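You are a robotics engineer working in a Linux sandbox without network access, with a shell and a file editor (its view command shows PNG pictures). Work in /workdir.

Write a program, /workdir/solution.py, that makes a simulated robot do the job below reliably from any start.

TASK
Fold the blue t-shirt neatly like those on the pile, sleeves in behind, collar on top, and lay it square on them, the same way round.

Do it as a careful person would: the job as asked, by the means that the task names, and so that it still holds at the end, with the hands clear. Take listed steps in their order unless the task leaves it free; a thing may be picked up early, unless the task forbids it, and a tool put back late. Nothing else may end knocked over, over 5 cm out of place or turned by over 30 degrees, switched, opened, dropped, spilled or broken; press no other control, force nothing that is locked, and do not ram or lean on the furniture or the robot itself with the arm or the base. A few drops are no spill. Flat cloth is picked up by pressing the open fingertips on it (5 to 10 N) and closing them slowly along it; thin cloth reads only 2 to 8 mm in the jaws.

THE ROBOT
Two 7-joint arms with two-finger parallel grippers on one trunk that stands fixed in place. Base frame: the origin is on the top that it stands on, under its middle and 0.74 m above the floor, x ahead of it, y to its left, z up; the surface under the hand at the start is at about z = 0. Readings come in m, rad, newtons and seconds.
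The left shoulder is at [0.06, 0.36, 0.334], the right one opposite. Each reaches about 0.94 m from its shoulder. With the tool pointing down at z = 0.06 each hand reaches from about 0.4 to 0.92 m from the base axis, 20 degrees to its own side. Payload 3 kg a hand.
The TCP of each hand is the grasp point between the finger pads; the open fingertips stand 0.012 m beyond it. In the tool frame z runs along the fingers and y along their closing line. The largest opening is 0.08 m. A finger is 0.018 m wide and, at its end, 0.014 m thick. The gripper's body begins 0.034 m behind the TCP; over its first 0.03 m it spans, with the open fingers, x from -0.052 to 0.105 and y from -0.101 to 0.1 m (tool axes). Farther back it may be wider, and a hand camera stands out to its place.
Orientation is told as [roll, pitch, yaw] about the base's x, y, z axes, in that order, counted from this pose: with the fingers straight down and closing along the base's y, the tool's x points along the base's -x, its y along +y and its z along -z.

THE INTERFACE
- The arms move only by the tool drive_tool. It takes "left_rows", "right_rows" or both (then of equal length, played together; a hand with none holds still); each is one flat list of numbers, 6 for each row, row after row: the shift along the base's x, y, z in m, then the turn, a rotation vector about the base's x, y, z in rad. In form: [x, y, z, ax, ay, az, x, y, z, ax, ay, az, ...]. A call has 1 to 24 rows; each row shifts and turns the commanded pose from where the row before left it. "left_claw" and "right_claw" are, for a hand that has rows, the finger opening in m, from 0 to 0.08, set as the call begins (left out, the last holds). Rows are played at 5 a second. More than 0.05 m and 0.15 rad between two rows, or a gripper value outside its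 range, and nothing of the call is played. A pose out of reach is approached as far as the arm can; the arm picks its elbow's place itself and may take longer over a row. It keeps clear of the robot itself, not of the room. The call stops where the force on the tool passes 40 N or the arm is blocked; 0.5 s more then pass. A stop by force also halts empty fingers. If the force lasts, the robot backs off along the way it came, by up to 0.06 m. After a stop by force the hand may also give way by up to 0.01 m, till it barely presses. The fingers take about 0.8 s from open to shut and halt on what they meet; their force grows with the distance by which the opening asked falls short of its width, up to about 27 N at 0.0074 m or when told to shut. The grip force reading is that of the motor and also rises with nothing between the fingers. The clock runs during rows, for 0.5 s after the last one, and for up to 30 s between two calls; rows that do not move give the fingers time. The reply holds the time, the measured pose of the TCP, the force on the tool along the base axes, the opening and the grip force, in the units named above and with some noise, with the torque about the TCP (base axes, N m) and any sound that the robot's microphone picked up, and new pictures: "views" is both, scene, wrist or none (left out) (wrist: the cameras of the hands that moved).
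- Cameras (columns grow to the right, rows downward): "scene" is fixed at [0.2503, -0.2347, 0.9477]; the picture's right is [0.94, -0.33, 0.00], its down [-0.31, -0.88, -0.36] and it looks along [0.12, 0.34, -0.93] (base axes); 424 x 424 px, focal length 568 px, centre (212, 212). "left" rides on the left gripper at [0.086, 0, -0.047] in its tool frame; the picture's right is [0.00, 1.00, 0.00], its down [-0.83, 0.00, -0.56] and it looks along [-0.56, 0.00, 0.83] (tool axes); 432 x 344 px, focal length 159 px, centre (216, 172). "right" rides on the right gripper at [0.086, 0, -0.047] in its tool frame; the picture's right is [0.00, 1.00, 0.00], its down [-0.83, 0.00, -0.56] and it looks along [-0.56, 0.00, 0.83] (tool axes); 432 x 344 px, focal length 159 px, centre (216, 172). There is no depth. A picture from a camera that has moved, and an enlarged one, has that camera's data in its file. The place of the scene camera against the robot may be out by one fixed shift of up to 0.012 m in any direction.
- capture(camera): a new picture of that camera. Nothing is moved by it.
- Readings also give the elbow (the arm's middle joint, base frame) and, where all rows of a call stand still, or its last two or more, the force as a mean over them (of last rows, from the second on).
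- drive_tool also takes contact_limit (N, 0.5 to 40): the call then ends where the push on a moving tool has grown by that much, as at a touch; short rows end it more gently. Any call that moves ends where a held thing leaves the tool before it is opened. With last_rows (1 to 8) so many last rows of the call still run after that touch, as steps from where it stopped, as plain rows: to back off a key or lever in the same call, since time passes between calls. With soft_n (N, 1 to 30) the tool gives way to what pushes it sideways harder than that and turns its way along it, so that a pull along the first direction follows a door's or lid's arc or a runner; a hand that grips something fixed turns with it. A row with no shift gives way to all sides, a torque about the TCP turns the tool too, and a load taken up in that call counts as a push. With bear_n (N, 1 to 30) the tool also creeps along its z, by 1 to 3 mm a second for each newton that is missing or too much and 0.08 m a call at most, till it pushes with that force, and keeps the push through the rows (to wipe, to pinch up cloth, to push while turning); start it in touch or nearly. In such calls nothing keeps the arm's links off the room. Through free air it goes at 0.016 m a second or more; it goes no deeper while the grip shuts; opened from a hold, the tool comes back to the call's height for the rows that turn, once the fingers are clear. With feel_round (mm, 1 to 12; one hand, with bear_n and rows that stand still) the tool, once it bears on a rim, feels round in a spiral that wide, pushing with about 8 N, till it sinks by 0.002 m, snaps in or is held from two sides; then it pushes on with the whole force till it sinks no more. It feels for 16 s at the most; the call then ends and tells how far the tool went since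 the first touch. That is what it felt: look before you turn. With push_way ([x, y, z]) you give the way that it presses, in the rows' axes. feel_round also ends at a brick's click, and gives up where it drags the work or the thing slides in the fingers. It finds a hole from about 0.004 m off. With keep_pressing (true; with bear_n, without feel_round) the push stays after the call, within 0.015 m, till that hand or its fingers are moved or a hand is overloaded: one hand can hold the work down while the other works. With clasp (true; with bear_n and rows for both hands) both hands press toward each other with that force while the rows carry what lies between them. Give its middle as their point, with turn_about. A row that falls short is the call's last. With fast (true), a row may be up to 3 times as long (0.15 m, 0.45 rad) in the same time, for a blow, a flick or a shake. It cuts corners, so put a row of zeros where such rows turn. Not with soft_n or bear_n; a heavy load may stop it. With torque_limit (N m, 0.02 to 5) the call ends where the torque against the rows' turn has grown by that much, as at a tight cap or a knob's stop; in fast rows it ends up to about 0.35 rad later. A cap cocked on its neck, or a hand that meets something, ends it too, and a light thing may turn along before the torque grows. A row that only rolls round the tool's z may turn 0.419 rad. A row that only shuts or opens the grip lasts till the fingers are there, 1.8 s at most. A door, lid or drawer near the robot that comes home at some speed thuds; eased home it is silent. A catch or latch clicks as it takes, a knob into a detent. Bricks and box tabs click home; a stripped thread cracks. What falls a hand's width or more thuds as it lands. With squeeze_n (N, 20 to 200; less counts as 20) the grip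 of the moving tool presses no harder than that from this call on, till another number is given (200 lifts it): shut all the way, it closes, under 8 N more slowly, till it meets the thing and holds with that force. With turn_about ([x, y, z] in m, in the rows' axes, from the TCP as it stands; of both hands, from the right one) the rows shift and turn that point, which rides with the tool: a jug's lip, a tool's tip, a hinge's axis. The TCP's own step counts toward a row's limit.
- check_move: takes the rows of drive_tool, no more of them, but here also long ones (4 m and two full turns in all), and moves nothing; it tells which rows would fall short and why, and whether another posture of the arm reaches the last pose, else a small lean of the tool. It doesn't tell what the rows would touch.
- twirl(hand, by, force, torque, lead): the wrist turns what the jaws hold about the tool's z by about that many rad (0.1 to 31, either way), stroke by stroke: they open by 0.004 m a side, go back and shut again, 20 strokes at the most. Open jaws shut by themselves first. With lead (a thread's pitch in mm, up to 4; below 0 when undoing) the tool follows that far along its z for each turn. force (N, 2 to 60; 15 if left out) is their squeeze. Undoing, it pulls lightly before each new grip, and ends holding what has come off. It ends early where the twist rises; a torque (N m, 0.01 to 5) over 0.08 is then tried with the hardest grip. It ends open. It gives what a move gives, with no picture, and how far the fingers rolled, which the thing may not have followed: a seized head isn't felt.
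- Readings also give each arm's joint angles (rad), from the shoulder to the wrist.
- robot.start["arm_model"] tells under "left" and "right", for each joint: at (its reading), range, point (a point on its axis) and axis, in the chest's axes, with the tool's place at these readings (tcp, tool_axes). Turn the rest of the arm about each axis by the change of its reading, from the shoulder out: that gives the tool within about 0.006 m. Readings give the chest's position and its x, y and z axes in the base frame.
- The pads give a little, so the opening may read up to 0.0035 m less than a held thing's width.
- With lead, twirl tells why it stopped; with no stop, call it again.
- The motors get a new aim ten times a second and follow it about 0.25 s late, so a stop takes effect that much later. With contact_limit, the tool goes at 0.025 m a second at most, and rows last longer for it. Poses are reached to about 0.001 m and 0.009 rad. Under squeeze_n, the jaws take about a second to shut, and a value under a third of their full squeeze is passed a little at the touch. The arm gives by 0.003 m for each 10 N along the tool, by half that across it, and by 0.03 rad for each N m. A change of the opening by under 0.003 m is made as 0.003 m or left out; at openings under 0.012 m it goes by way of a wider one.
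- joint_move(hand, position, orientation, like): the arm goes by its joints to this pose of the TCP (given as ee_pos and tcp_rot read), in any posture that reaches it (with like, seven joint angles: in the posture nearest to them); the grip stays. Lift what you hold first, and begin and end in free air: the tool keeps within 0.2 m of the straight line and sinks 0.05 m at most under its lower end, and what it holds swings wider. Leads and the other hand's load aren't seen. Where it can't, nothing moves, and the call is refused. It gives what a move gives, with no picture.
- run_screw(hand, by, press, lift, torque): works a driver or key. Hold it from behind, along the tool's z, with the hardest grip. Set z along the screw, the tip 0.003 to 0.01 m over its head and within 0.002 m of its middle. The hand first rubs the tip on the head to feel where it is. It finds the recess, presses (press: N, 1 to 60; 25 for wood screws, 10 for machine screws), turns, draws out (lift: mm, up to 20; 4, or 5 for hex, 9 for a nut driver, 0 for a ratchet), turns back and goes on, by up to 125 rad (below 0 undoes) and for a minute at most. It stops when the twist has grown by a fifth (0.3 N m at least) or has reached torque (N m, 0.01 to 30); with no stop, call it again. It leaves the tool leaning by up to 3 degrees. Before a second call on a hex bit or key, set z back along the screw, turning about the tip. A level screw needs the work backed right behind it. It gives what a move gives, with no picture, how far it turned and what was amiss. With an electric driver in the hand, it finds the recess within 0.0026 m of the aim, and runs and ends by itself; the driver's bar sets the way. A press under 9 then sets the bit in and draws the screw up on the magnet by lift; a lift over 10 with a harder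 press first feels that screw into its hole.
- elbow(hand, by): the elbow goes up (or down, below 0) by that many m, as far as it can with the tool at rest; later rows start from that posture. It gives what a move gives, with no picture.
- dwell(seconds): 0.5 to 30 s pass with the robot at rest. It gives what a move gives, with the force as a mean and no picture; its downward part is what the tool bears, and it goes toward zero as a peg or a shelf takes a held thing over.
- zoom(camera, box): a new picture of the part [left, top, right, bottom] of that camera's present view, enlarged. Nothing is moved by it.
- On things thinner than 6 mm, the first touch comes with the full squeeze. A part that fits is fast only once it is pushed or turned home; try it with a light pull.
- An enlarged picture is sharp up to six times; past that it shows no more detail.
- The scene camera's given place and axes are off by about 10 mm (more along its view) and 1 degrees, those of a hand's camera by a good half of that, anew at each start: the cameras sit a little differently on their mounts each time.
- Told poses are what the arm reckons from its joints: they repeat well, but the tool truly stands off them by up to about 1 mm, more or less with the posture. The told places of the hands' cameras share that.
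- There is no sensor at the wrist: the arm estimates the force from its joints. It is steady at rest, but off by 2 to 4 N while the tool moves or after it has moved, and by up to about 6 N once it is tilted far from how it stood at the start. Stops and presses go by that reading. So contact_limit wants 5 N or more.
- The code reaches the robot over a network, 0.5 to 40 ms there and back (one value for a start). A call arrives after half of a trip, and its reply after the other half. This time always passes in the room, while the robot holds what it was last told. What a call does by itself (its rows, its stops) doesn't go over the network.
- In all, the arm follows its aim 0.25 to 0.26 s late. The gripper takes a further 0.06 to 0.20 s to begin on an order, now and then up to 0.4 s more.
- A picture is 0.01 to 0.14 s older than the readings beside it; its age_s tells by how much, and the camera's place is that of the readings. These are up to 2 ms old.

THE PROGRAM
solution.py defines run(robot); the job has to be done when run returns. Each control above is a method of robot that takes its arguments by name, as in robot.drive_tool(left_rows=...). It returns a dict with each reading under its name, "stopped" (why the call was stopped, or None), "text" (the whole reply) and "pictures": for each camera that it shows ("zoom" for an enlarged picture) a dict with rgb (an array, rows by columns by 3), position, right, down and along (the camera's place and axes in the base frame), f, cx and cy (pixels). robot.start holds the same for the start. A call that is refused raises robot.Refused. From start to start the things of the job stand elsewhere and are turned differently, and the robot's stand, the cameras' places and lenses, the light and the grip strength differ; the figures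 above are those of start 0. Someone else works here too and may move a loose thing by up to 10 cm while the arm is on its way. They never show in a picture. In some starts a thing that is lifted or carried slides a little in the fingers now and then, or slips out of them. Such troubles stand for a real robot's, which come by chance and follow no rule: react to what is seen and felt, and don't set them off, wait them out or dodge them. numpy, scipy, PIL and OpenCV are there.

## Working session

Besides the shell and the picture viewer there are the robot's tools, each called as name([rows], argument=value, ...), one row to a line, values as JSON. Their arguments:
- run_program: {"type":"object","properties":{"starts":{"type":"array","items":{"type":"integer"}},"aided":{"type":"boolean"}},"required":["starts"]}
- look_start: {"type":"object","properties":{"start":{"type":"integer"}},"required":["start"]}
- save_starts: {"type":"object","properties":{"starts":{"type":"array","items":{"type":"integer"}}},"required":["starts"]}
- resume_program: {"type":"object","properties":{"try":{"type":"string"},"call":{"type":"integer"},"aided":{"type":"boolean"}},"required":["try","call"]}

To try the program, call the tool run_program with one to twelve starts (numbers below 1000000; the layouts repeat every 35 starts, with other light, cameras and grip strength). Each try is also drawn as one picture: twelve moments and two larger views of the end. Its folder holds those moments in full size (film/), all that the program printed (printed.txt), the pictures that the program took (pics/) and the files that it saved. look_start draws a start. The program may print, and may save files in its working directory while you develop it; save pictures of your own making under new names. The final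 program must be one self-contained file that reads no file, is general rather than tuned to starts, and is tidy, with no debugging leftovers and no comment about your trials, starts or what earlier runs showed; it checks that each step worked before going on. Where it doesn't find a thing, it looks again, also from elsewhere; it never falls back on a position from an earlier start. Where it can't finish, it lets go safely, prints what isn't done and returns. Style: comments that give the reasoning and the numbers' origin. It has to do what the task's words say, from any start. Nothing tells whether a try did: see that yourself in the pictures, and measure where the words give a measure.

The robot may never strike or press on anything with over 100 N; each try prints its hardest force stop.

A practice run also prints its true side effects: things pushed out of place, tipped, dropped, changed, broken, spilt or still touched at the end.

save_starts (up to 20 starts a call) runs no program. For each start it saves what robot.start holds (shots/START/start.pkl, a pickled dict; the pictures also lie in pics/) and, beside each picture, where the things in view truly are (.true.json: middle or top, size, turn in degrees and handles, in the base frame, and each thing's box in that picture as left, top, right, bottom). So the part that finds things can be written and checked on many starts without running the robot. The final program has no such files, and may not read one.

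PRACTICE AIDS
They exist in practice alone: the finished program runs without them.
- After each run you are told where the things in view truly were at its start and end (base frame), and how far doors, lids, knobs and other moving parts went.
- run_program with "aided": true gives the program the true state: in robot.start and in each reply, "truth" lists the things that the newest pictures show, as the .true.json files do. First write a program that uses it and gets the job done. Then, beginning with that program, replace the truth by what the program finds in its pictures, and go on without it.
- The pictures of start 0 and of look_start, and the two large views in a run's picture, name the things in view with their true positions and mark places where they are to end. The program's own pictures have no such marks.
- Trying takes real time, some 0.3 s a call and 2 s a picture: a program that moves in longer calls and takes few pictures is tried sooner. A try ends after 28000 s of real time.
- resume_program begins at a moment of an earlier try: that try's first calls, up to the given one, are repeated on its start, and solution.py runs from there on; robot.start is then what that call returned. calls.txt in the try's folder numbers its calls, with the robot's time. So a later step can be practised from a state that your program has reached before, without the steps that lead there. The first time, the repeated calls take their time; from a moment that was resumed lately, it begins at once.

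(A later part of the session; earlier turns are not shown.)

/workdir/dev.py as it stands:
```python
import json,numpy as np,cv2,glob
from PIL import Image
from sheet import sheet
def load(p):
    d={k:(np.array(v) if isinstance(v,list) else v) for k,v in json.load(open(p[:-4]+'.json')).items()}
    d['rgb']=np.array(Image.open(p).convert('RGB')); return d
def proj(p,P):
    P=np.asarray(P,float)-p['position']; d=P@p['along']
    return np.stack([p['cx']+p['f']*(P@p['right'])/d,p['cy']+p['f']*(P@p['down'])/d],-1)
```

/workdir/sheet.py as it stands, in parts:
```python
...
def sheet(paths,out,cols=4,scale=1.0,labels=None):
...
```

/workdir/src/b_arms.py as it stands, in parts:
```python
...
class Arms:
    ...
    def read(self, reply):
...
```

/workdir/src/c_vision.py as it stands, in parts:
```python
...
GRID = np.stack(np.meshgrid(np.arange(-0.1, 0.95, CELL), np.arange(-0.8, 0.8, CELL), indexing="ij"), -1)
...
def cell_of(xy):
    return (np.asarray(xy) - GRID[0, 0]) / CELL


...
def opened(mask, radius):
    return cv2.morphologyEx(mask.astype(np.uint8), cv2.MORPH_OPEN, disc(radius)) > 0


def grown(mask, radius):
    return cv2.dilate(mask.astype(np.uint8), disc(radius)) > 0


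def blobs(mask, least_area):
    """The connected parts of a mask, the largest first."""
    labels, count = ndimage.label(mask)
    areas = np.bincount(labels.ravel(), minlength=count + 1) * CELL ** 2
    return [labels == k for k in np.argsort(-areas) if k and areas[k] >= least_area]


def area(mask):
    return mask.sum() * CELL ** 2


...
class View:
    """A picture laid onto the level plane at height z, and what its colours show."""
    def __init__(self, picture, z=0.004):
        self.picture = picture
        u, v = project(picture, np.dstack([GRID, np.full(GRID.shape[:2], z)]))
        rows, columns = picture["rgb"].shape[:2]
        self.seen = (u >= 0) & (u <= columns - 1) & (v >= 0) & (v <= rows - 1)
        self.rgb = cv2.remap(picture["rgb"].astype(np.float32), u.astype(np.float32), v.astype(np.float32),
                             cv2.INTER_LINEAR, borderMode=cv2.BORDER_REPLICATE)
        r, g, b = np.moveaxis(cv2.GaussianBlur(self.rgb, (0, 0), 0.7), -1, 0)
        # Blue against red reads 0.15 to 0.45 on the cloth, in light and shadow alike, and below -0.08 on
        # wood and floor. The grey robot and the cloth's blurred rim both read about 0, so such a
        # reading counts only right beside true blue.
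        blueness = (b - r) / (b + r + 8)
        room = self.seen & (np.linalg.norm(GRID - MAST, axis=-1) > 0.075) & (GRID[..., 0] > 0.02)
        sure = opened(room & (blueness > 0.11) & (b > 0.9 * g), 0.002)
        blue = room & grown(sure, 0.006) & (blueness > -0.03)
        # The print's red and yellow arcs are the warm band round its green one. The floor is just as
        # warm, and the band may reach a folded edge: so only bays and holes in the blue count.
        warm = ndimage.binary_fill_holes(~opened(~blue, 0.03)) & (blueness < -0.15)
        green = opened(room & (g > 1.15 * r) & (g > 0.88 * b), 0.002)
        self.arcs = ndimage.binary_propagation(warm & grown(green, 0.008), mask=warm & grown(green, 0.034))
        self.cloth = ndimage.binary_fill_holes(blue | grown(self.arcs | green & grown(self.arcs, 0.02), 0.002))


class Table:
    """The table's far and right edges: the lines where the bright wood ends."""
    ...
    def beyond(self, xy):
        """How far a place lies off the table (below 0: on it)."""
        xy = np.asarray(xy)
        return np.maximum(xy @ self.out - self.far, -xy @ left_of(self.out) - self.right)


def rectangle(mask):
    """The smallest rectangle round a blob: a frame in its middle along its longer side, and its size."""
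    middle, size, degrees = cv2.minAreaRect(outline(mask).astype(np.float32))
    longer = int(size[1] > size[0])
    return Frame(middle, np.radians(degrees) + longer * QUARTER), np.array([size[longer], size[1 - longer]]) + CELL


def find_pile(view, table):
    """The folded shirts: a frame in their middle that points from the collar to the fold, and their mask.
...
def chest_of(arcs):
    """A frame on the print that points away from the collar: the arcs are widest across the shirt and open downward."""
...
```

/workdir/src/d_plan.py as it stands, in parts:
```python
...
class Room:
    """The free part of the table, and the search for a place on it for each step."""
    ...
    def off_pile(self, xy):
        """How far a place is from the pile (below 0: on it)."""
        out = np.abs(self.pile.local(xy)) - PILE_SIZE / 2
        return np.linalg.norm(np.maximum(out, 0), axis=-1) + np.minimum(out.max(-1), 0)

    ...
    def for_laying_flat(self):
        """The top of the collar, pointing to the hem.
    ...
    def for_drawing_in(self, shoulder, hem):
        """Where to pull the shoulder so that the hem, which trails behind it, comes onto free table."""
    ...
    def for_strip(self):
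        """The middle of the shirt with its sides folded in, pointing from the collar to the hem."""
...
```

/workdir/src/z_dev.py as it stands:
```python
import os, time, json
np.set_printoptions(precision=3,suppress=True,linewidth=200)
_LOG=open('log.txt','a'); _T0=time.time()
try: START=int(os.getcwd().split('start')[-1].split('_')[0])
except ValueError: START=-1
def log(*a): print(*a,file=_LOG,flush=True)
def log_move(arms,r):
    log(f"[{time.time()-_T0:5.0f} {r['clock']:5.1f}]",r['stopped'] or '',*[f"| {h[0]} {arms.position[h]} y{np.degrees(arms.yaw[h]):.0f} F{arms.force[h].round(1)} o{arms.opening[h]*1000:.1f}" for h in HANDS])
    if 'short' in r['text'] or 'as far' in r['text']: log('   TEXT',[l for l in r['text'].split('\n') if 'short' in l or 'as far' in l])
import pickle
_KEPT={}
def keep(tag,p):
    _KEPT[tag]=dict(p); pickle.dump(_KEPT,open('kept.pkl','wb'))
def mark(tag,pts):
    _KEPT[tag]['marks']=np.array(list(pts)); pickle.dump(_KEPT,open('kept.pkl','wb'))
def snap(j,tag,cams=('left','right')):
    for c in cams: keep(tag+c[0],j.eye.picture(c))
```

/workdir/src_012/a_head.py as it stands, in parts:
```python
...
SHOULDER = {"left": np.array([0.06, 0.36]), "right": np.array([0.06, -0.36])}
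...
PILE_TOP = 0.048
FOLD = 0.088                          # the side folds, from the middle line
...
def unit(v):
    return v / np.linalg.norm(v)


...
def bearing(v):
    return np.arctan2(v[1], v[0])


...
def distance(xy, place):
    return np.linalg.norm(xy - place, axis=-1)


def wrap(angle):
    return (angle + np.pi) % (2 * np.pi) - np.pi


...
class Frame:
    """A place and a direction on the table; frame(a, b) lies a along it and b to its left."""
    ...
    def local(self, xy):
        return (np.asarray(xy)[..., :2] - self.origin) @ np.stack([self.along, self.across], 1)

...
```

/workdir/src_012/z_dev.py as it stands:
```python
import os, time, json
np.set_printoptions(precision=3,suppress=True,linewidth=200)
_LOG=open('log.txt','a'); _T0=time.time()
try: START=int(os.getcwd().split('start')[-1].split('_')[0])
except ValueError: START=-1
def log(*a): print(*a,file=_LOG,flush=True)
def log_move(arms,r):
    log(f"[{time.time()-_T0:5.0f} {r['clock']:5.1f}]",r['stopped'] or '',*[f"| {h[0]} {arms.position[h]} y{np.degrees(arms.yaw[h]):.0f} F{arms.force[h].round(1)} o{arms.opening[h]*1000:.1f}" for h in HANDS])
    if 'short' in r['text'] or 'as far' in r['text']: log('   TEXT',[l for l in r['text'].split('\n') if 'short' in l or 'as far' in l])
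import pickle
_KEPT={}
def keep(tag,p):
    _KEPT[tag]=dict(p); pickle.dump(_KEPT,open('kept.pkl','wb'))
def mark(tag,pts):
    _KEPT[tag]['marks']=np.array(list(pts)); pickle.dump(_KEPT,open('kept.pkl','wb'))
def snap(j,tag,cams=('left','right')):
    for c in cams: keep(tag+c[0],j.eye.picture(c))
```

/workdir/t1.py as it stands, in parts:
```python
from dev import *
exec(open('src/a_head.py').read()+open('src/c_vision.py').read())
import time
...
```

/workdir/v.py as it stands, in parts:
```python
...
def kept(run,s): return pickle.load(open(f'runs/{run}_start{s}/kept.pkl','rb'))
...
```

```bash
cd /workdir; cat t4.py | head -20; cat mock.py; cat > t13.py <<'E'
exec(open('v.py').read().split("if __name__")[0])
ims=[]
for s in (107,118,120):
    p=load(f'runs/013_start{s}/pics/002_left.png')
    T=Table(View(p)); v=View(p,PILE_TOP)
    print(s,T.far,np.degrees(bearing(T.out)))
    for blob in blobs(opened(v.cloth & (T.beyond(GRID) < 0.04), 0.012), 0.015):
        f,size=rectangle(blob); print('  ',f,size,area(blob)/size.prod(),area(blob&v.arcs))
    im=v.rgb.astype('u1').copy(); ims.append(im[::-1,::-1][120:400,130:450]); im=im.copy(); im[v.cloth]//=2; im[v.arcs]=255; ims.append(im[::-1,::-1][120:400,130:450])
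sheet(ims,'/tmp/a.png',2,1.3)
E
python3 t13.py
```

```text
exec(open('t2.py').read().replace("'z_dev.py'","'d_plan.py','z_dev.py'"))
import time
ims=[]
for s in (2,8,11,12,17,19,27,7,13,24,45,66):
    p=load(f'runs/008_start{s}/pics/002_left.png')
    v=View(p); T=Table(v); f,m=find_pile(View(p,0.04),T); R=Room(T,f); t0=time.time()
    a=R.for_spreading(); b,L=R.for_laying_flat(); c=R.for_strip()
    print(s,a,'|',b,L,'|',c,round(time.time()-t0,1))
    im=v.rgb.astype('u1').copy()
    def poly(F,pts,col): cv2.polylines(im,[np.array([cell_of(F(*q))[::-1] for q in pts]).astype('i4')],True,col,2)
    poly(a,[(0,.163),(.277,.163),(.277,-.163),(0,-.163)],(255,255,255))
    poly(b,[(0,.06),(.075,.175),(.15,.23),(.2,.163),(L,.163),(L,-.163),(.2,-.163),(.15,-.23),(.075,-.175),(0,-.06)],(0,255,0))
    poly(c,[(.222,.095),(.222,-.095),(-.222,-.095),(-.222,.095)],(255,0,0))
    ims.append(im[::-1,::-1][120:,130:680])
sheet(ims,'/tmp/a.png',4,0.7)
"""dry run of the motion code: kinematic robot that replays pictures"""
import sys,os,numpy as np,pickle
os.chdir('/tmp'); exec(open('/workdir/solution.py').read()); os.chdir('/workdir')
from dev import load
class Mock:
    class Refused(Exception): pass
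    def __init__(s,n):
        s.start=pickle.load(open(f'shots/{n}/start.pkl','rb')); s.r=dict(s.start); s.t=0
    def drive_tool(s,fast=False,**k):
        for h in HANDS:
            if h+'_rows' in k:
                R=Rotation.from_euler('xyz',s.r[h+'_tcp_rot']); p=np.array(s.r[h+'_ee_pos']); rows=np.reshape(k[h+'_rows'],(-1,6)); assert len(rows)<=24
                for r in rows:
                    assert np.linalg.norm(r[:3])<=0.05*(3 if fast else 1) and np.linalg.norm(r[3:])<=0.15*(3 if fast else 1),r
                    p=p+r[:3]; R=Rotation.from_rotvec(r[3:])*R
                s.r[h+'_ee_pos']=p; s.r[h+'_tcp_rot']=R.as_euler('xyz'); s.r[h+'_ft_force']=[0,0,6*(p[2]<0.02)]
                if h+'_claw' in k: s.r[h+'_opening']=max(k[h+'_claw'],0.003)
        s.t+=len(rows)*.2+.5; s.r['clock']=s.t; return dict(s.r)
    def check_move(s,**k): return {'text':'ok'}
    def capture(s,camera): return {'pictures':{camera:s.start['pictures'][camera]}}
    def zoom(s,camera,box): print(box); return {'pictures':{'zoom':s.start['pictures'][camera]}}
if __name__=='__main__':
    open('/tmp/log.txt','w'); m=Mock(30); j=Job(m)
    T=Table(View(load('runs/008_start45/pics/002_left.png'))); j.room=Room(T,Frame((0.443,0.275),-0.05))
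    j.look_from((0.5,0.05),0.6,0,square(np.array([.44,.27]),.17,.048)); j.look_from((0.38,0.2),0.5,-2.8,square(np.array([.44,.27]),.17,.048))
    tips={'left':np.array([.349,.07]),'right':np.array([.517,-.083])}
    f=j.spread(tips,yaws_for(tips))
    j.look_from=lambda *a,**k:load('runs/007_start30/pics/008_zoom.png')
    mask=j.see_shirt(f(.14)); f=j.lay_flat(mask,f)
    mask=(abs(f.local(GRID)-[.22,0])<[.22,.161]).all(-1); j.view.arcs=distance(GRID,f(.13))<.03
    f=j.fold_sides(mask,f); mask=(abs(f.local(GRID))<[.22,.095]).all(-1); j.fold_and_stack(mask,f)
107 0.4200000000000001 -45.0
   (0.550, 0.187) at 134 deg [0.222 0.179] 0.9104401554174875 0.0
   (0.264, 0.058) at 60 deg [0.216 0.156] 0.7352869104137335 0.0
118 0.5160000000000002 0.0
   (0.319, 0.306) at 18 deg [0.219 0.178] 0.91937590014894 0.0
   (0.233, -0.003) at 135 deg [0.214 0.158] 0.7237830075794686 0.0
120 0.6280000000000003 1.0
   (0.443, 0.388) at 20 deg [0.229 0.186] 0.8983129749551203 0.0
   (0.409, 0.055) at 105 deg [0.223 0.153] 0.7415054130099022 0.0
```

View /tmp/a.png

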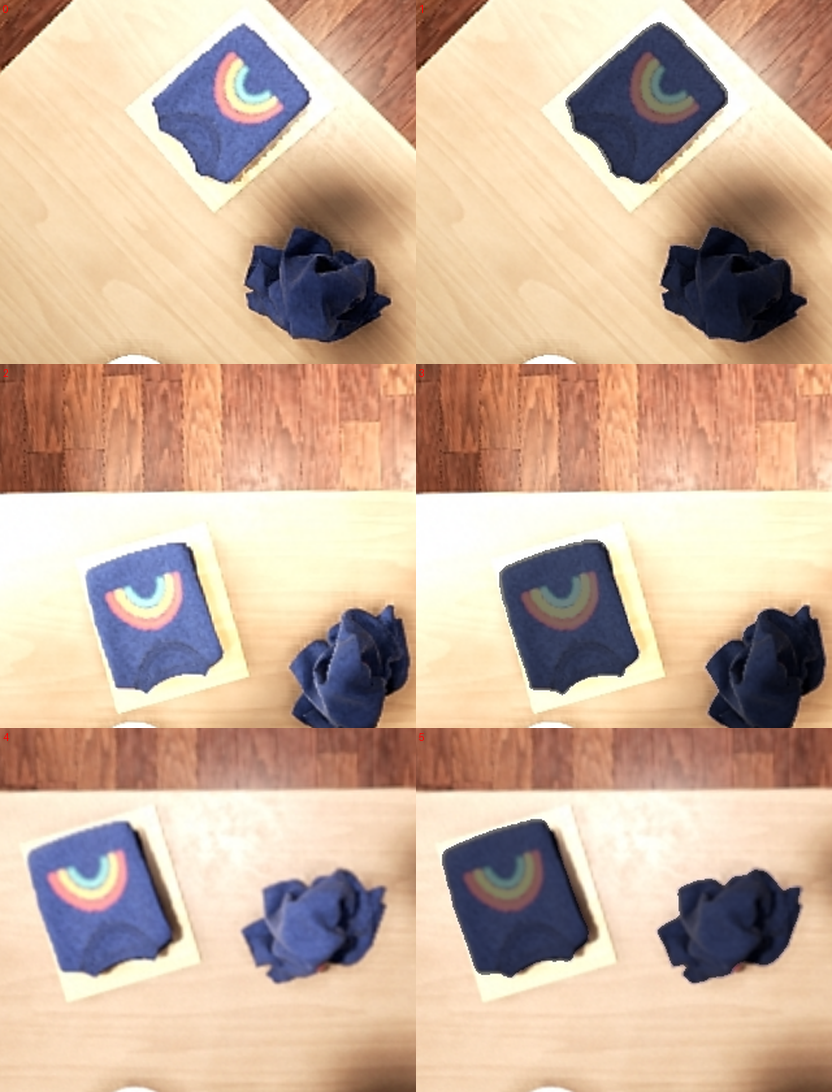

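```bash
cd /workdir; cat t2.py | head; cat > t13.py <<'E'
exec(open('v.py').read().split("if __name__")[0])
L=json.load(open('layouts.json'))
print(L['0'])
fs=sorted(glob.glob('runs/01[023]_start*/pics/002_left.png')+glob.glob('runs/008_start*/pics/002_left.png'))
for f in fs:
    s=int(f.split('start')[1].split('/')[0]); p=load(f); v=View(p,PILE_TOP); T=Table(View(p))
    best=None
    for blob in blobs(opened(v.cloth & (T.beyond(GRID) < 0.04), 0.012), 0.015):
        fr,size=rectangle(blob); q=area(blob)/size.prod()
        if best is None or q>best[0]: best=(q,blob)
    b=~grown(~best[1],0.012); lg=np.log(cv2.GaussianBlur(v.rgb,(0,0),0.7)[b]+4); c=np.median(lg,0); d=lg-c
    gr=d[:,1]-d[:,0]; rb=d[:,0]-d[:,2]; gb=d[:,1]-d[:,2]
    print(s,np.exp(c).round(),'g-r',np.percentile(gr,[1,25,75,98,99]).round(2),'g-b',np.percentile(gb,[50,75,90,97]).round(2),'r-b',np.percentile(rb,[75,90,97]).round(2),'g',np.percentile(d[:,1],[75,90,97]).round(2), round(area(best[1]&v.arcs),4))
E
python3 t13.py | awk 'NR%2==1'
```

```text
from dev import *
import os; os.chdir('/tmp')
exec(''.join(open('/workdir/src/'+f).read() for f in('a_head.py','b_arms.py','c_vision.py','z_dev.py'))); os.chdir('/workdir')
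{'pile': [0.382, 0.271, 0.15707963267948966], 'heap': [0.331, -0.024], 'neck': [0.239, -0.029]}
12 [ 81.  95. 144.] g-r [-0.66 -0.14  0.02  0.16  0.18] g-b [-0.01  0.18  0.56  0.75] r-b [0.35 1.03 1.13] g [0.19 0.73 0.86] 0.0039
17 [ 77.  91. 153.] g-r [-0.73 -0.1   0.02  0.21  0.24] g-b [-0.    0.15  0.61  0.86] r-b [0.32 1.1  1.24] g [0.13 0.81 0.99] 0.0039
2 [ 89. 105. 162.] g-r [-0.66 -0.13  0.02  0.14  0.16] g-b [-0.02  0.16  0.53  0.69] r-b [0.34 0.94 1.05] g [0.16 0.68 0.8 ] 0.0033
27 [ 79.  92. 143.] g-r [-0.68 -0.13  0.01  0.16  0.18] g-b [-0.01  0.18  0.57  0.77] r-b [0.35 1.05 1.16] g [0.17 0.74 0.89] 0.0041
66 [ 79.  90. 137.] g-r [-0.72 -0.18  0.02  0.18  0.21] g-b [-0.01  0.21  0.59  0.79] r-b [0.4  1.07 1.19] g [0.22 0.78 0.89] 0.0041
8 [ 63.  80. 135.] g-r [-0.8  -0.15  0.02  0.18  0.21] g-b [-0.01  0.17  0.6   0.84] r-b [0.37 1.22 1.31] g [0.16 0.78 0.94] 0.0039
40 [ 89. 102. 157.] g-r [-0.64 -0.13  0.01  0.16  0.18] g-b [-0.01  0.17  0.55  0.75] r-b [0.34 0.98 1.09] g [0.17 0.72 0.84] 0.0041
48 [ 89. 111. 174.] g-r [-0.63 -0.14  0.01  0.12  0.14] g-b [-0.01  0.16  0.53  0.7 ] r-b [0.35 0.97 1.07] g [0.17 0.68 0.79] 0.0027
54 [ 66.  76. 114.] g-r [-0.75 -0.21  0.02  0.21  0.23] g-b [-0.01  0.24  0.64  0.84] r-b [0.45 1.17 1.28] g [0.27 0.84 0.97] 0.0047
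59 [ 86.  95. 143.] g-r [-0.62 -0.12  0.01  0.17  0.18] g-b [-0.01  0.19  0.56  0.74] r-b [0.34 0.97 1.08] g [0.19 0.72 0.86] 0.0042
65 [ 73.  81. 124.] g-r [-0.7  -0.19  0.02  0.17  0.19] g-b [-0.01  0.23  0.6   0.78] r-b [0.44 1.06 1.16] g [0.24 0.77 0.87] 0.0044
80 [ 90.  99. 140.] g-r [-0.58 -0.08  0.02  0.15  0.16] g-b [-0.02  0.14  0.49  0.63] r-b [0.27 0.82 0.94] g [0.15 0.65 0.77] 0.004
103 [ 71.  79. 115.] g-r [-0.75 -0.15  0.01  0.22  0.23] g-b [-0.    0.21  0.59  0.84] r-b [0.35 1.15 1.24] g [0.23 0.8  0.97] 0.0048
39 [ 93. 105. 153.] g-r [-0.71 -0.03  0.03  0.21  0.22] g-b [-0.02  0.04  0.46  0.73] r-b [0.12 0.93 1.05] g [0.11 0.59 0.8 ] 0.0042
72 [ 82.  97. 157.] g-r [-0.63 -0.08  0.01  0.15  0.17] g-b [-0.01  0.12  0.54  0.75] r-b [0.28 1.01 1.11] g [0.1  0.7  0.86] 0.0034
77 [ 76.  88. 139.] g-r [-0.68 -0.17  0.01  0.16  0.17] g-b [-0.01  0.21  0.58  0.78] r-b [0.41 1.08 1.16] g [0.24 0.76 0.87] 0.0041
85 [ 71.  81. 121.] g-r [-0.79 -0.11  0.02  0.19  0.21] g-b [-0.02  0.14  0.54  0.78] r-b [0.27 1.06 1.18] g [0.13 0.72 0.88] 0.0045
97 [ 82.  91. 135.] g-r [-0.66 -0.16  0.02  0.17  0.18] g-b [-0.01  0.22  0.58  0.77] r-b [0.4  1.04 1.14] g [0.23 0.77 0.88] 0.0046
109 [119. 131. 186.] g-r [-0.58 -0.03  0.03  0.14  0.16] g-b [-0.01  0.05  0.39  0.55] r-b [0.1  0.68 0.81] g [0.12 0.48 0.64] 0.0016
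112 [ 84. 100. 153.] g-r [-0.67 -0.12  0.01  0.17  0.19] g-b [-0.01  0.17  0.56  0.79] r-b [0.32 1.02 1.14] g [0.18 0.75 0.89] 0.0043
118 [116. 133. 191.] g-r [-0.47 -0.04  0.01  0.09  0.11] g-b [-0.01  0.1   0.44  0.57] r-b [0.23 0.73 0.84] g [0.11 0.58 0.66] 0.0
124 [ 91. 103. 160.] g-r [-0.68 -0.11  0.02  0.16  0.17] g-b [-0.02  0.15  0.54  0.74] r-b [0.32 0.95 1.07] g [0.14 0.71 0.84] 0.0039
133 [ 89. 103. 160.] g-r [-0.63 -0.06  0.02  0.17  0.18] g-b [0.   0.12 0.51 0.74] r-b [0.26 0.97 1.06] g [0.12 0.69 0.84] 0.0037
138 [105. 118. 179.] g-r [-0.53 -0.08  0.02  0.15  0.17] g-b [-0.    0.15  0.52  0.7 ] r-b [0.29 0.86 0.95] g [0.15 0.69 0.77] 0.0032
```

```bash
cd /workdir; python3 - <<'E'
s=open('src/c_vision.py').read()
old=s[s.index("        green = opened(room"):s.index("        self.arcs = ndimage")]
new='''        # Against the cloth's own colour, which cancels the camera's cast, only that arc is greener both
        # than red (by 0.1 to 0.2) and than blue (by 0.3 to 0.5).
        greenness = np.log((g[..., None] + 4) / (np.dstack([r, b]) + 4))
        greenness -= np.median(greenness[sure], 0) if sure.any() else 0.0
        green = opened(room & (greenness > [0.02, 0.17]).all(-1), 0.002)
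'''
s=s.replace(old,new); open('src/c_vision.py','w').write(s)
E
cat > t13.py <<'E'
exec(open('v.py').read().split("if __name__")[0])
fs=sorted(glob.glob('runs/01[023]_start*/pics/002_left.png')+glob.glob('runs/008_start*/pics/002_left.png'))
L=json.load(open('layouts.json'))
for f in fs:
    s=int(f.split('start')[1].split('/')[0]); p=load(f); v=View(p,PILE_TOP); T=Table(View(p)); fr,m=find_pile(v,T); l=L[str(s%35)]['pile']
    print(s,fr and ((fr.origin-l[:2]).round(3),round(np.degrees(wrap(fr.angle-l[2])))),[round(area(b),4) for b in blobs(v.arcs,0)],end=' | ')
print()
for d in sorted(glob.glob('runs/01[023]_start*')):
    run,s=d[5:8],int(d.split('start')[1])
    try: K=kept(run,s)
    except: continue
    print(s,*[np.array([round(area(b),4) for b in blobs(View(K[t],.05 if t=='end' else .004).arcs,0)]) for t in('s1','flat','strip','end') if t in K])
E
python3 t13.py
```

```text
11 (array([0.001, 0.008]), 1) [np.float64(0.0046)] | 12 (array([-0.002, -0.006]), 1) [np.float64(0.0039)] | 13 (array([-0.001,  0.002]), 1) [np.float64(0.0037)] | 17 (array([0.004, 0.007]), 1) [np.float64(0.0039)] | 19 (array([-0.004,  0.007]), -1) [np.float64(0.0038)] | 2 (array([0.002, 0.003]), 2) [np.float64(0.0033)] | 24 (array([-0.007, -0.008]), 2) [np.float64(0.0046)] | 27 (array([-0.009,  0.002]), 0) [np.float64(0.0041)] | 45 (array([0.004, 0.004]), 2) [np.float64(0.0034)] | 66 (array([-0.   , -0.021]), 1) [np.float64(0.0041)] | 7 (array([-0.008,  0.   ]), -1) [np.float64(0.0043)] | 8 (array([-0.   ,  0.005]), 2) [np.float64(0.0039)] | 37 (array([0.006, 0.006]), 3) [np.float64(0.0041)] | 40 (array([0.  , 0.01]), 2) [np.float64(0.0041)] | 42 (array([0.001, 0.003]), 2) [np.float64(0.0036)] | 48 None [] | 50 (array([ 0.009, -0.014]), 0) [np.float64(0.0037)] | 54 (array([-0.006,  0.001]),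 2) [np.float64(0.0047)] | 55 (array([0.01 , 0.017]), 2) [np.float64(0.0035)] | 59 (array([-0.   , -0.003]), 1) [np.float64(0.0042)] | 62 (array([-0.003,  0.001]), -1) [np.float64(0.0033)] | 65 (array([-0.006, -0.003]), 2) [np.float64(0.0044)] | 68 (array([-0.002,  0.008]), 1) [np.float64(0.0048)] | 80 (array([-0.013,  0.003]), 2) [np.float64(0.0041)] | 100 (array([-0.005,  0.01 ]), 1) [np.float64(0.0039)] | 103 (array([-0.003, -0.   ]), 0) [np.float64(0.0048)] | 115 (array([ 0.001, -0.009]), 2) [np.float64(0.004)] | 39 (array([ 0.009, -0.002]), -2) [np.float64(0.0042)] | 63 (array([-0.003, -0.001]), 1) [np.float64(0.0041), np.float64(0.0003)] | 72 (array([0.003, 0.002]), 2) [np.float64(0.0034)] | 75 (array([-0.007,  0.008]), -1) [np.float64(0.0047)] | 77 (array([ 0.001, -0.001]), 1) [np.float64(0.0041)] | 83 (array([0.008, 0.004]), 0) [np.float64(0.0035)] | 85 (array([0.001, 0.003]), 0) [np.float64(0.0045)] | 89 (array([0.006, 0.001]), 1) [np.float64(0.003)] | 97 (array([ 0.004, -0.008]), -1) [np.float64(0.0046)] | 107 None [] | 109 (array([0.014, 0.006]), -2) [np.float64(0.0016)] | 110 (array([-0.003, -0.005]), -1) [np.float64(0.0036)] | 112 (array([-0.002,  0.002]), 1) [np.float64(0.0043)] | 117 (array([-0.001, -0.002]), 1) [np.float64(0.004)] | 118 None [] | 120 None [] | 124 (array([0.004, 0.003]), 2) [np.float64(0.0039)] | 132 (array([-0.013, -0.004]), 2) [np.float64(0.0039)] | 133 (array([ 0.01 , -0.001]), 1) [np.float64(0.0037)] | 135 (array([-0.011, -0.006]), 1) [np.float64(0.0046)] | 138 (array([-0.001, -0.005]), 1) [np.float64(0.0032)] | 
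37 [0.007 0.005] [0.005 0.005] [0.005 0.003] [0.005]
40 [0.004] [0.005 0.005]
42 [0.004] [0.004 0.003 0.    0.    0.   ]
48 [0.003 0.001 0.001 0.    0.   ] [0.004 0.002]
50 [0.005 0.004] [0.005 0.003 0.   ]
54 [0.006 0.001 0.001] [0.006 0.005] [0.005 0.004]
55 [0.004] [0.005 0.003 0.    0.   ] [0.005 0.001]
59 [0.004] [0.005 0.005] [0.005 0.002] [0.005]
62 [0.005 0.004 0.   ] [0.005 0.004]
65 [0.004] [0.005 0.005] [0.005 0.002] [0.005]
68 [0.006 0.001 0.001] [0.005 0.005] [0.005 0.001]
80
100 [0.004] [0.005 0.005] [0.005 0.002 0.   ] [0.005]
103 [0.006 0.004] [0.005 0.005] [0.005 0.001] [0.005]
115 [0.004 0.003 0.    0.   ] [0.005 0.005] [0.005 0.002] [0.005]
39 [0.004] [0.005] [0.005] [0.005]
63 [0.004 0.001 0.   ] [0.005] [0.005 0.   ] [0.005]
72 [0.005 0.004] [0.005 0.005] [0.005 0.004] [0.005]
75 [0.005 0.004] [0.005 0.005] [0.005 0.002] [0.005]
77 []
83 [0.004 0.003 0.    0.   ] [0.005 0.002]
85 [0.004 0.003] [0.005 0.003] [0.005] [0.005]
89 [0.006 0.005] [0.005 0.005] [0.005 0.004] [0.005]
97 [0.007 0.005] [0.005 0.005] [0.005 0.005] [0.006]
109 [0.004] [0.005] [0.005] [0.005]
110 [0.005 0.004] [0.005 0.005] [0.005 0.003] [0.005]
112 [0.004] [0.005 0.003 0.    0.   ]
117 [0.005 0.005] [0.005 0.005] [0.005 0.003] [0.005]
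124 [0.005 0.004] [0.005 0.005] [0.004 0.003] [0.005]
132 [0.006 0.005] [0.005 0.003] [0.005 0.004 0.    0.    0.   ] [0.005]
133 [0.004 0.002 0.001] [0.005]
135 [0.004] [0.005 0.005] [0.005 0.002] [0.005]
138 [0.005 0.004] [0.005 0.002 0.001 0.    0.   ] [0.005 0.001] [0.005]
```

```bash
cd /workdir; python3 v.py 013 flat,flat2,strip,end 109,135,110,132,124 330 4
```

```text
(no output)
```

View /tmp/a.png

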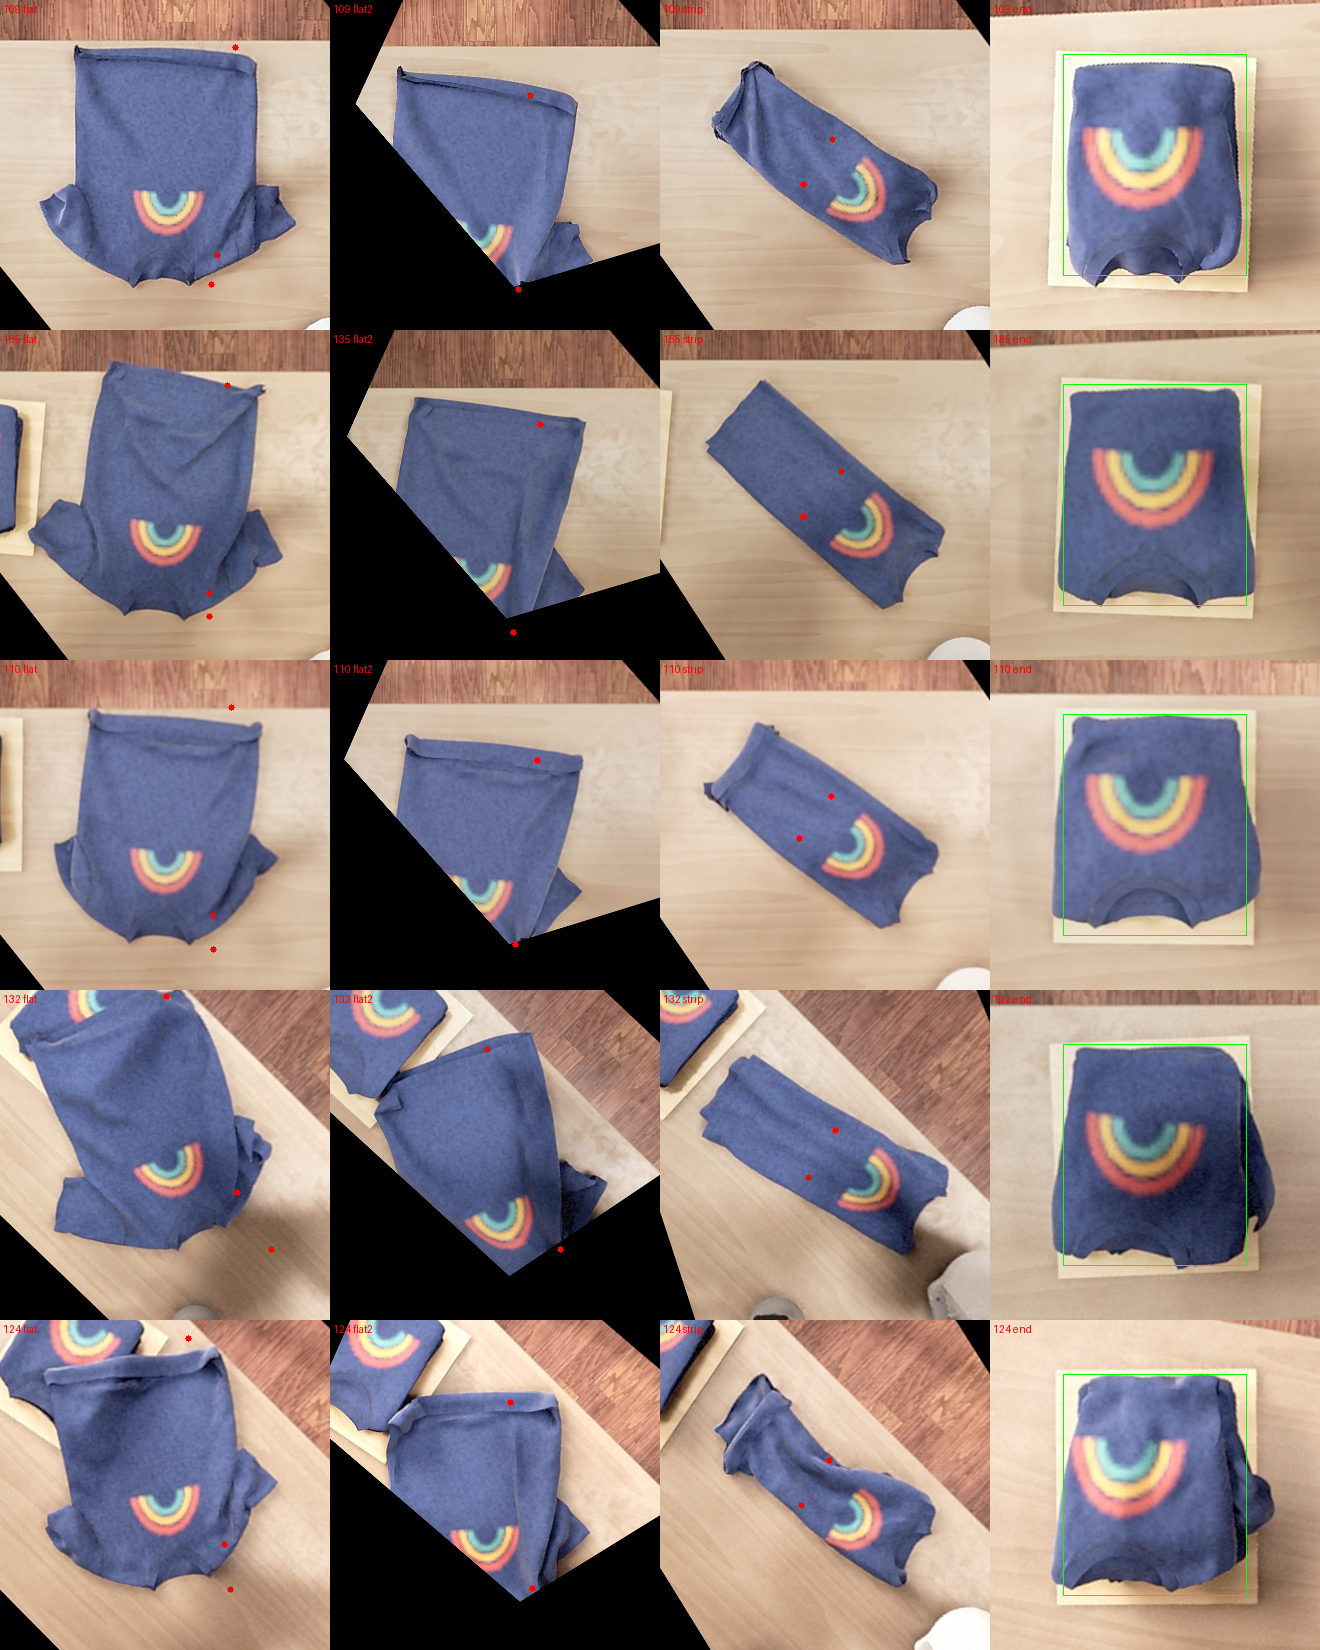

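```bash
cd /workdir; python3 - <<'E'
s=open('src/c_vision.py').read()
old=s[s.index("        # The print's red and yellow arcs"):s.index("        self.arcs = ndimage")]
new='''        # Colour ratios are taken against the cloth's own, which cancels the camera's cast.
        ratios = np.log((np.dstack([g, g, r]) + 4) / (np.dstack([r, b, b]) + 4))
        ratios -= np.median(ratios[sure], 0) if sure.any() else 0.0
        # The print's red and yellow arcs are the warm band round its green one. The floor is just as
        # warm, and the band may reach a folded edge: so only bays and holes in the blue count.
        warm = ndimage.binary_fill_holes(~opened(~blue, 0.03)) & (ratios[..., 2] > 0.6)
        green = opened(room & (ratios[..., 0] > 0.02) & (ratios[..., 1] > 0.17), 0.002)
'''
s=s.replace(old,new); open('src/c_vision.py','w').write(s)
E
python3 t13.py | sed 's/np.float64//g; s/array//g' | head -1 | fold -w 250
cat > t14.py <<'E'
exec(open('v.py').read().split("if __name__")[0])
for d in sorted(glob.glob('runs/01[23]_start*')):
    run,s=d[5:8],int(d.split('start')[1])
    try: K=kept(run,s)
    except: continue
    if 'end' not in K: continue
    P=Frame(*K['pile']); v=View(K['strip']); m=blobs(opened(v.cloth&(np.abs(P.local(GRID))>[.13,.11]).any(-1),.003),.01)[0]; c=chest_of(v.arcs&m); a,b=c.local(GRID[m]).T
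    ws=[(b[abs(a-k)<.006].min(),b[abs(a-k)<.006].max()) for k in(-.08,0,.1,.2,.27)]
    v=View(K['end'],.06); m=blobs(opened(v.cloth&(abs(P.local(GRID))<.16).all(-1),.003),.01)[0]; a2,b2=P.local(GRID[m]).T
    we=[(b2[abs(a2-k)<.006].min(),b2[abs(a2-k)<.006].max()) for k in(-.085,-.04,0.02,.08)]
    print(s,'strip',(np.array(ws)*1000).round().astype(int).tolist(),'end',(np.array(we)*1000).round().astype(int).tolist(),round(a2.min(),3),round(a2.max(),3),P.local(GRID[m&v.arcs]).mean(0))
E
python3 t14.py
```

```text
11 (([0.001, 0.008]), 1) [(0.0054)] | 12 (([-0.002, -0.006]), 1) [(0.0052)] | 13 (([-0.001,  0.002]), 1) [(0.0049)] | 17 (([0.004, 0.007]), 1) [(0.0054)] | 19 (([-0.004,  0.007]), -1) [(0.0051)] | 2 (([0.002, 0.003]), 2) [(0.0052)] | 24 (([-0.007, -0
.008]), 2) [(0.0053)] | 27 (([-0.009,  0.002]), 0) [(0.0053)] | 45 (([0.004, 0.004]), 2) [(0.0051)] | 66 (([-0.   , -0.021]), 1) [(0.0051)] | 7 (([-0.008,  0.   ]), -1) [(0.0053)] | 8 (([-0.   ,  0.005]), 2) [(0.0044)] | 37 (([0.006, 0.006]), 3) [(0.
0051)] | 40 (([0.  , 0.01]), 2) [(0.0053)] | 42 (([0.001, 0.003]), 2) [(0.0054)] | 48 (([ 0.003, -0.007]), 0) [(0.005), (0.0), (0.0), (0.0), (0.0), (0.0), (0.0), (0.0), (0.0)] | 50 (([ 0.009, -0.014]), 0) [(0.0051)] | 54 (([-0.006,  0.001]), 2) [(0.0
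055)] | 55 (([0.01 , 0.017]), 2) [(0.0053)] | 59 (([-0.   , -0.003]), 1) [(0.0052)] | 62 (([-0.003,  0.001]), -1) [(0.0052)] | 65 (([-0.006, -0.003]), 2) [(0.0054)] | 68 (([-0.002,  0.008]), 1) [(0.0053)] | 80 (([-0.013,  0.003]), 2) [(0.0051)] | 100
 (([-0.005,  0.01 ]), 1) [(0.0053)] | 103 (([-0.003, -0.   ]), 0) [(0.0053)] | 115 (([ 0.001, -0.009]), 2) [(0.0051)] | 39 (([ 0.009, -0.002]), -2) [(0.0052)] | 63 (([-0.003, -0.001]), 1) [(0.0053), (0.0005), (0.0), (0.0), (0.0), (0.0), (0.0), (0.0),
 (0.0), (0.0), (0.0), (0.0), (0.0), (0.0), (0.0), (0.0)] | 72 (([0.003, 0.002]), 2) [(0.0051)] | 75 (([-0.007,  0.008]), -1) [(0.0056)] | 77 (([ 0.001, -0.001]), 1) [(0.0054)] | 83 (([0.008, 0.004]), 0) [(0.0052)] | 85 (([0.001, 0.003]), 0) [(0.0054)
] | 89 (([0.006, 0.001]), 1) [(0.0051)] | 97 (([ 0.004, -0.008]), -1) [(0.0055)] | 107 (([-0.001, -0.004]), 2) [(0.0048)] | 109 (([0.014, 0.006]), -2) [(0.0047)] | 110 (([-0.003, -0.005]), -1) [(0.0051)] | 112 (([-0.002,  0.002]), 1) [(0.0055)] | 117
 (([-0.001, -0.002]), 1) [(0.0052)] | 118 (([-0.001, -0.005]), 1) [(0.0044)] | 120 (([ 0.001, -0.006]), 3) [(0.0051)] | 124 (([0.004, 0.003]), 2) [(0.0054)] | 132 (([-0.013, -0.004]), 2) [(0.0053)] | 133 (([ 0.01 , -0.001]), 1) [(0.0051)] | 135 (([-0
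.011, -0.006]), 1) [(0.0055)] | 138 (([-0.001, -0.005]), 1) [(0.005)] | 
100 strip [[-84, 82], [-84, 83], [-86, 82], [-88, 82], [-89, 78]] end [[-93, 99], [-99, 104], [-89, 96], [-83, 89]] -0.109 0.125 [0.024 0.006]
103 strip [[-93, 73], [-87, 73], [-87, 73], [-91, 70], [-95, 74]] end [[-90, 96], [-93, 96], [-86, 89], [-82, 84]] -0.108 0.12 [0.019 0.016]
115 strip [[-87, 87], [-83, 94], [-89, 88], [-102, 72], [-92, 55]] end [[-88, 86], [-87, 98], [-85, 95], [-86, 91]] -0.109 0.129 [ 0.041 -0.001]
39 strip [[-91, 75], [-97, 73], [-98, 70], [-101, 60], [-103, 62]] end [[-89, 121], [-92, 127], [-83, 115], [-78, 98]] -0.126 0.117 [-0.001  0.014]
63 strip [[-96, 63], [-91, 68], [-91, 68], [-98, 66], [-99, 73]] end [[-112, 112], [-125, 134], [-107, 117], [-86, 85]] -0.11 0.116 [0.024 0.02 ]
72 strip [[-102, 58], [-107, 63], [-104, 65], [-112, 54], [-146, 42]] end [[-86, 100], [-91, 98], [-108, 96], [-90, 93]] -0.103 0.125 [0.01  0.029]
75 strip [[-93, 79], [-86, 78], [-88, 81], [-93, 79], [-93, 76]] end [[-86, 90], [-92, 100], [-86, 96], [-82, 90]] -0.107 0.125 [0.023 0.01 ]
85 strip [[-95, 78], [-87, 74], [-91, 76], [-91, 70], [-97, 70]] end [[-86, 113], [-99, 129], [-84, 113], [-78, 92]] -0.108 0.131 [0.024 0.009]
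89 strip [[-93, 71], [-91, 63], [-104, 53], [-118, 33], [-131, 11]] end [[-88, 102], [-113, 107], [-111, 101], [-88, 90]] -0.102 0.121 [0.017 0.033]
97 strip [[-88, 71], [-93, 68], [-105, 59], [-120, 44], [-128, 33]] end [[-86, 98], [-90, 100], [-108, 98], [-82, 91]] -0.101 0.124 [0.016 0.019]
109 strip [[-91, 74], [-87, 76], [-91, 75], [-89, 62], [-99, 52]] end [[-85, 89], [-87, 89], [-82, 90], [-80, 87]] -0.124 0.107 [-0.002  0.013]
110 strip [[-92, 84], [-93, 86], [-91, 88], [-83, 83], [-79, 85]] end [[-94, 104], [-108, 104], [-96, 100], [-86, 92]] -0.102 0.116 [0.011 0.01 ]
117 strip [[-94, 77], [-91, 78], [-93, 79], [-95, 66], [-92, 62]] end [[-91, 106], [-95, 110], [-86, 100], [-81, 88]] -0.106 0.113 [0.007 0.011]
124 strip [[-102, 65], [-101, 62], [-76, 45], [-107, 27], [-135, 24]] end [[-80, 106], [-116, 100], [-97, 92], [-82, 80]] -0.106 0.114 [0.007 0.028]
132 strip [[-103, 73], [-86, 82], [-76, 94], [-63, 106], [-61, 107]] end [[-91, 104], [-121, 105], [-108, 95], [-91, 86]] -0.116 0.112 [-0.001  0.013]
135 strip [[-90, 89], [-84, 87], [-86, 85], [-88, 80], [-90, 73]] end [[-102, 99], [-97, 97], [-89, 92], [-86, 87]] -0.111 0.109 [0.008 0.003]
138 strip [[-97, 76], [-91, 76], [-92, 75], [-90, 64], [-90, 57]] end [[-99, 98], [-98, 96], [-89, 92], [-85, 84]] -0.111 0.113 [0.005 0.013]
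```

```bash
cd /workdir; cat > t10.py <<'E'
exec(open('t2.py').read().replace("'z_dev.py'","'d_plan.py','z_dev.py'"))
import time
ims=[]
for s in (2,8,11,12,17,19,27,7,13,24,45,66):
    p=load(f'runs/008_start{s}/pics/002_left.png')
    v=View(p); T=Table(v); f,m=find_pile(View(p,0.048),T); R=Room(T,f); t0=time.time()
    b=R.for_laying_flat(); sh,hm=b(.05,-FOLD),b(.415,-FOLD); q=R.for_drawing_in(sh,hm); h2=q+unit(hm-q)*min(.365,distance(hm,q)); c=R.for_strip()
    print(s,b,'sh',sh,'->',q,'hem',h2,'reach',distance(h2,SHOULDER['left']).round(3),'edge',T.beyond(h2).round(3),'pile',R.off_pile(h2).round(3),'strip',c,round(time.time()-t0,1))
    im=v.rgb.astype('u1').copy(); L=.435
    def poly(pts,col,w=2): cv2.polylines(im,[np.array([cell_of(q)[::-1] for q in pts]).astype('i4')],True,col,w)
    poly([b(*q) for q in[(0,.06),(.075,.175),(.15,.23),(.2,.157),(L,.157),(L,-.157),(.2,-.157),(.15,-.23),(.075,-.175),(0,-.06)]],(0,255,0))
    poly([q,h2],(255,255,255)); poly([c(*q) for q in[(.217,.085),(.217,-.085),(-.217,-.085),(-.217,.085)]],(255,0,0))
    poly([c(.2+x,-FOLD+y) for x,y in[(-.052,.1),(.105,.1),(.105,-.1),(-.052,-.1)]],(0,0,0),1)
    ims.append(im[::-1,::-1][150:,170:680])
sheet(ims,'/tmp/a.png',4,0.7)
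E
python3 t10.py
```

```text
2 (0.190, 0.000) at 20 deg sh [ 0.267 -0.066] -> [ 0.157 -0.116] hem [0.498 0.016] reach 0.557 edge -0.079 pile 0.068 strip (0.290, -0.070) at 60 deg 0.9
8 (0.170, 0.020) at 20 deg sh [ 0.247 -0.046] -> [ 0.197 -0.066] hem [0.54  0.061] reach 0.565 edge -0.077 pile 0.084 strip (0.300, -0.060) at 60 deg 0.8
11 (0.160, 0.040) at 15 deg sh [ 0.231 -0.032] -> [ 0.191 -0.052] hem [0.541 0.05 ] reach 0.573 edge -0.069 pile 0.067 strip (0.300, -0.080) at 55 deg 0.8
12 (0.170, 0.020) at 20 deg sh [ 0.247 -0.046] -> [ 0.207 -0.066] hem [0.548 0.064] reach 0.571 edge -0.077 pile 0.083 strip (0.320, -0.050) at 60 deg 0.8
17 (0.170, 0.020) at 15 deg sh [ 0.241 -0.052] -> [ 0.151 -0.112] hem [0.496 0.008] reach 0.56 edge -0.07 pile 0.08 strip (0.280, -0.070) at 60 deg 0.8
19 (0.170, 0.020) at 10 deg sh [ 0.235 -0.058] -> [ 0.195 -0.068] hem [ 0.554 -0.002] reach 0.612 edge -0.075 pile 0.091 strip (0.350, -0.100) at 50 deg 0.8
27 (0.180, -0.010) at 20 deg sh [ 0.257 -0.076] -> [ 0.147 -0.116] hem [0.49  0.009] reach 0.555 edge -0.072 pile 0.068 strip (0.280, -0.070) at 60 deg 0.8
7 (0.220, -0.100) at -15 deg sh [ 0.246 -0.198] -> [ 0.116 -0.188] hem [ 0.472 -0.265] reach 0.749 edge -0.131 pile 0.326 strip (0.440, -0.260) at 80 deg 0.9
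13 (0.160, -0.060) at -10 deg sh [ 0.194 -0.155] -> [ 0.114 -0.155] hem [ 0.475 -0.207] reach 0.703 edge -0.041 pile 0.449 strip (0.310, -0.070) at 60 deg 0.9
24 (0.180, -0.050) at -15 deg sh [ 0.206 -0.148] -> [ 0.156 -0.138] hem [ 0.509 -0.23 ] reach 0.741 edge -0.107 pile 0.378 strip (0.380, -0.130) at 45 deg 0.9
45 (0.190, -0.030) at -5 deg sh [ 0.232 -0.122] -> [ 0.192 -0.122] hem [ 0.556 -0.151] reach 0.712 edge -0.068 pile 0.409 strip (0.370, -0.080) at 55 deg 0.9
66 (0.170, -0.030) at -10 deg sh [ 0.204 -0.125] -> [ 0.154 -0.125] hem [ 0.515 -0.181] reach 0.707 edge -0.053 pile 0.457 strip (0.340, -0.070) at 60 deg 0.9
```

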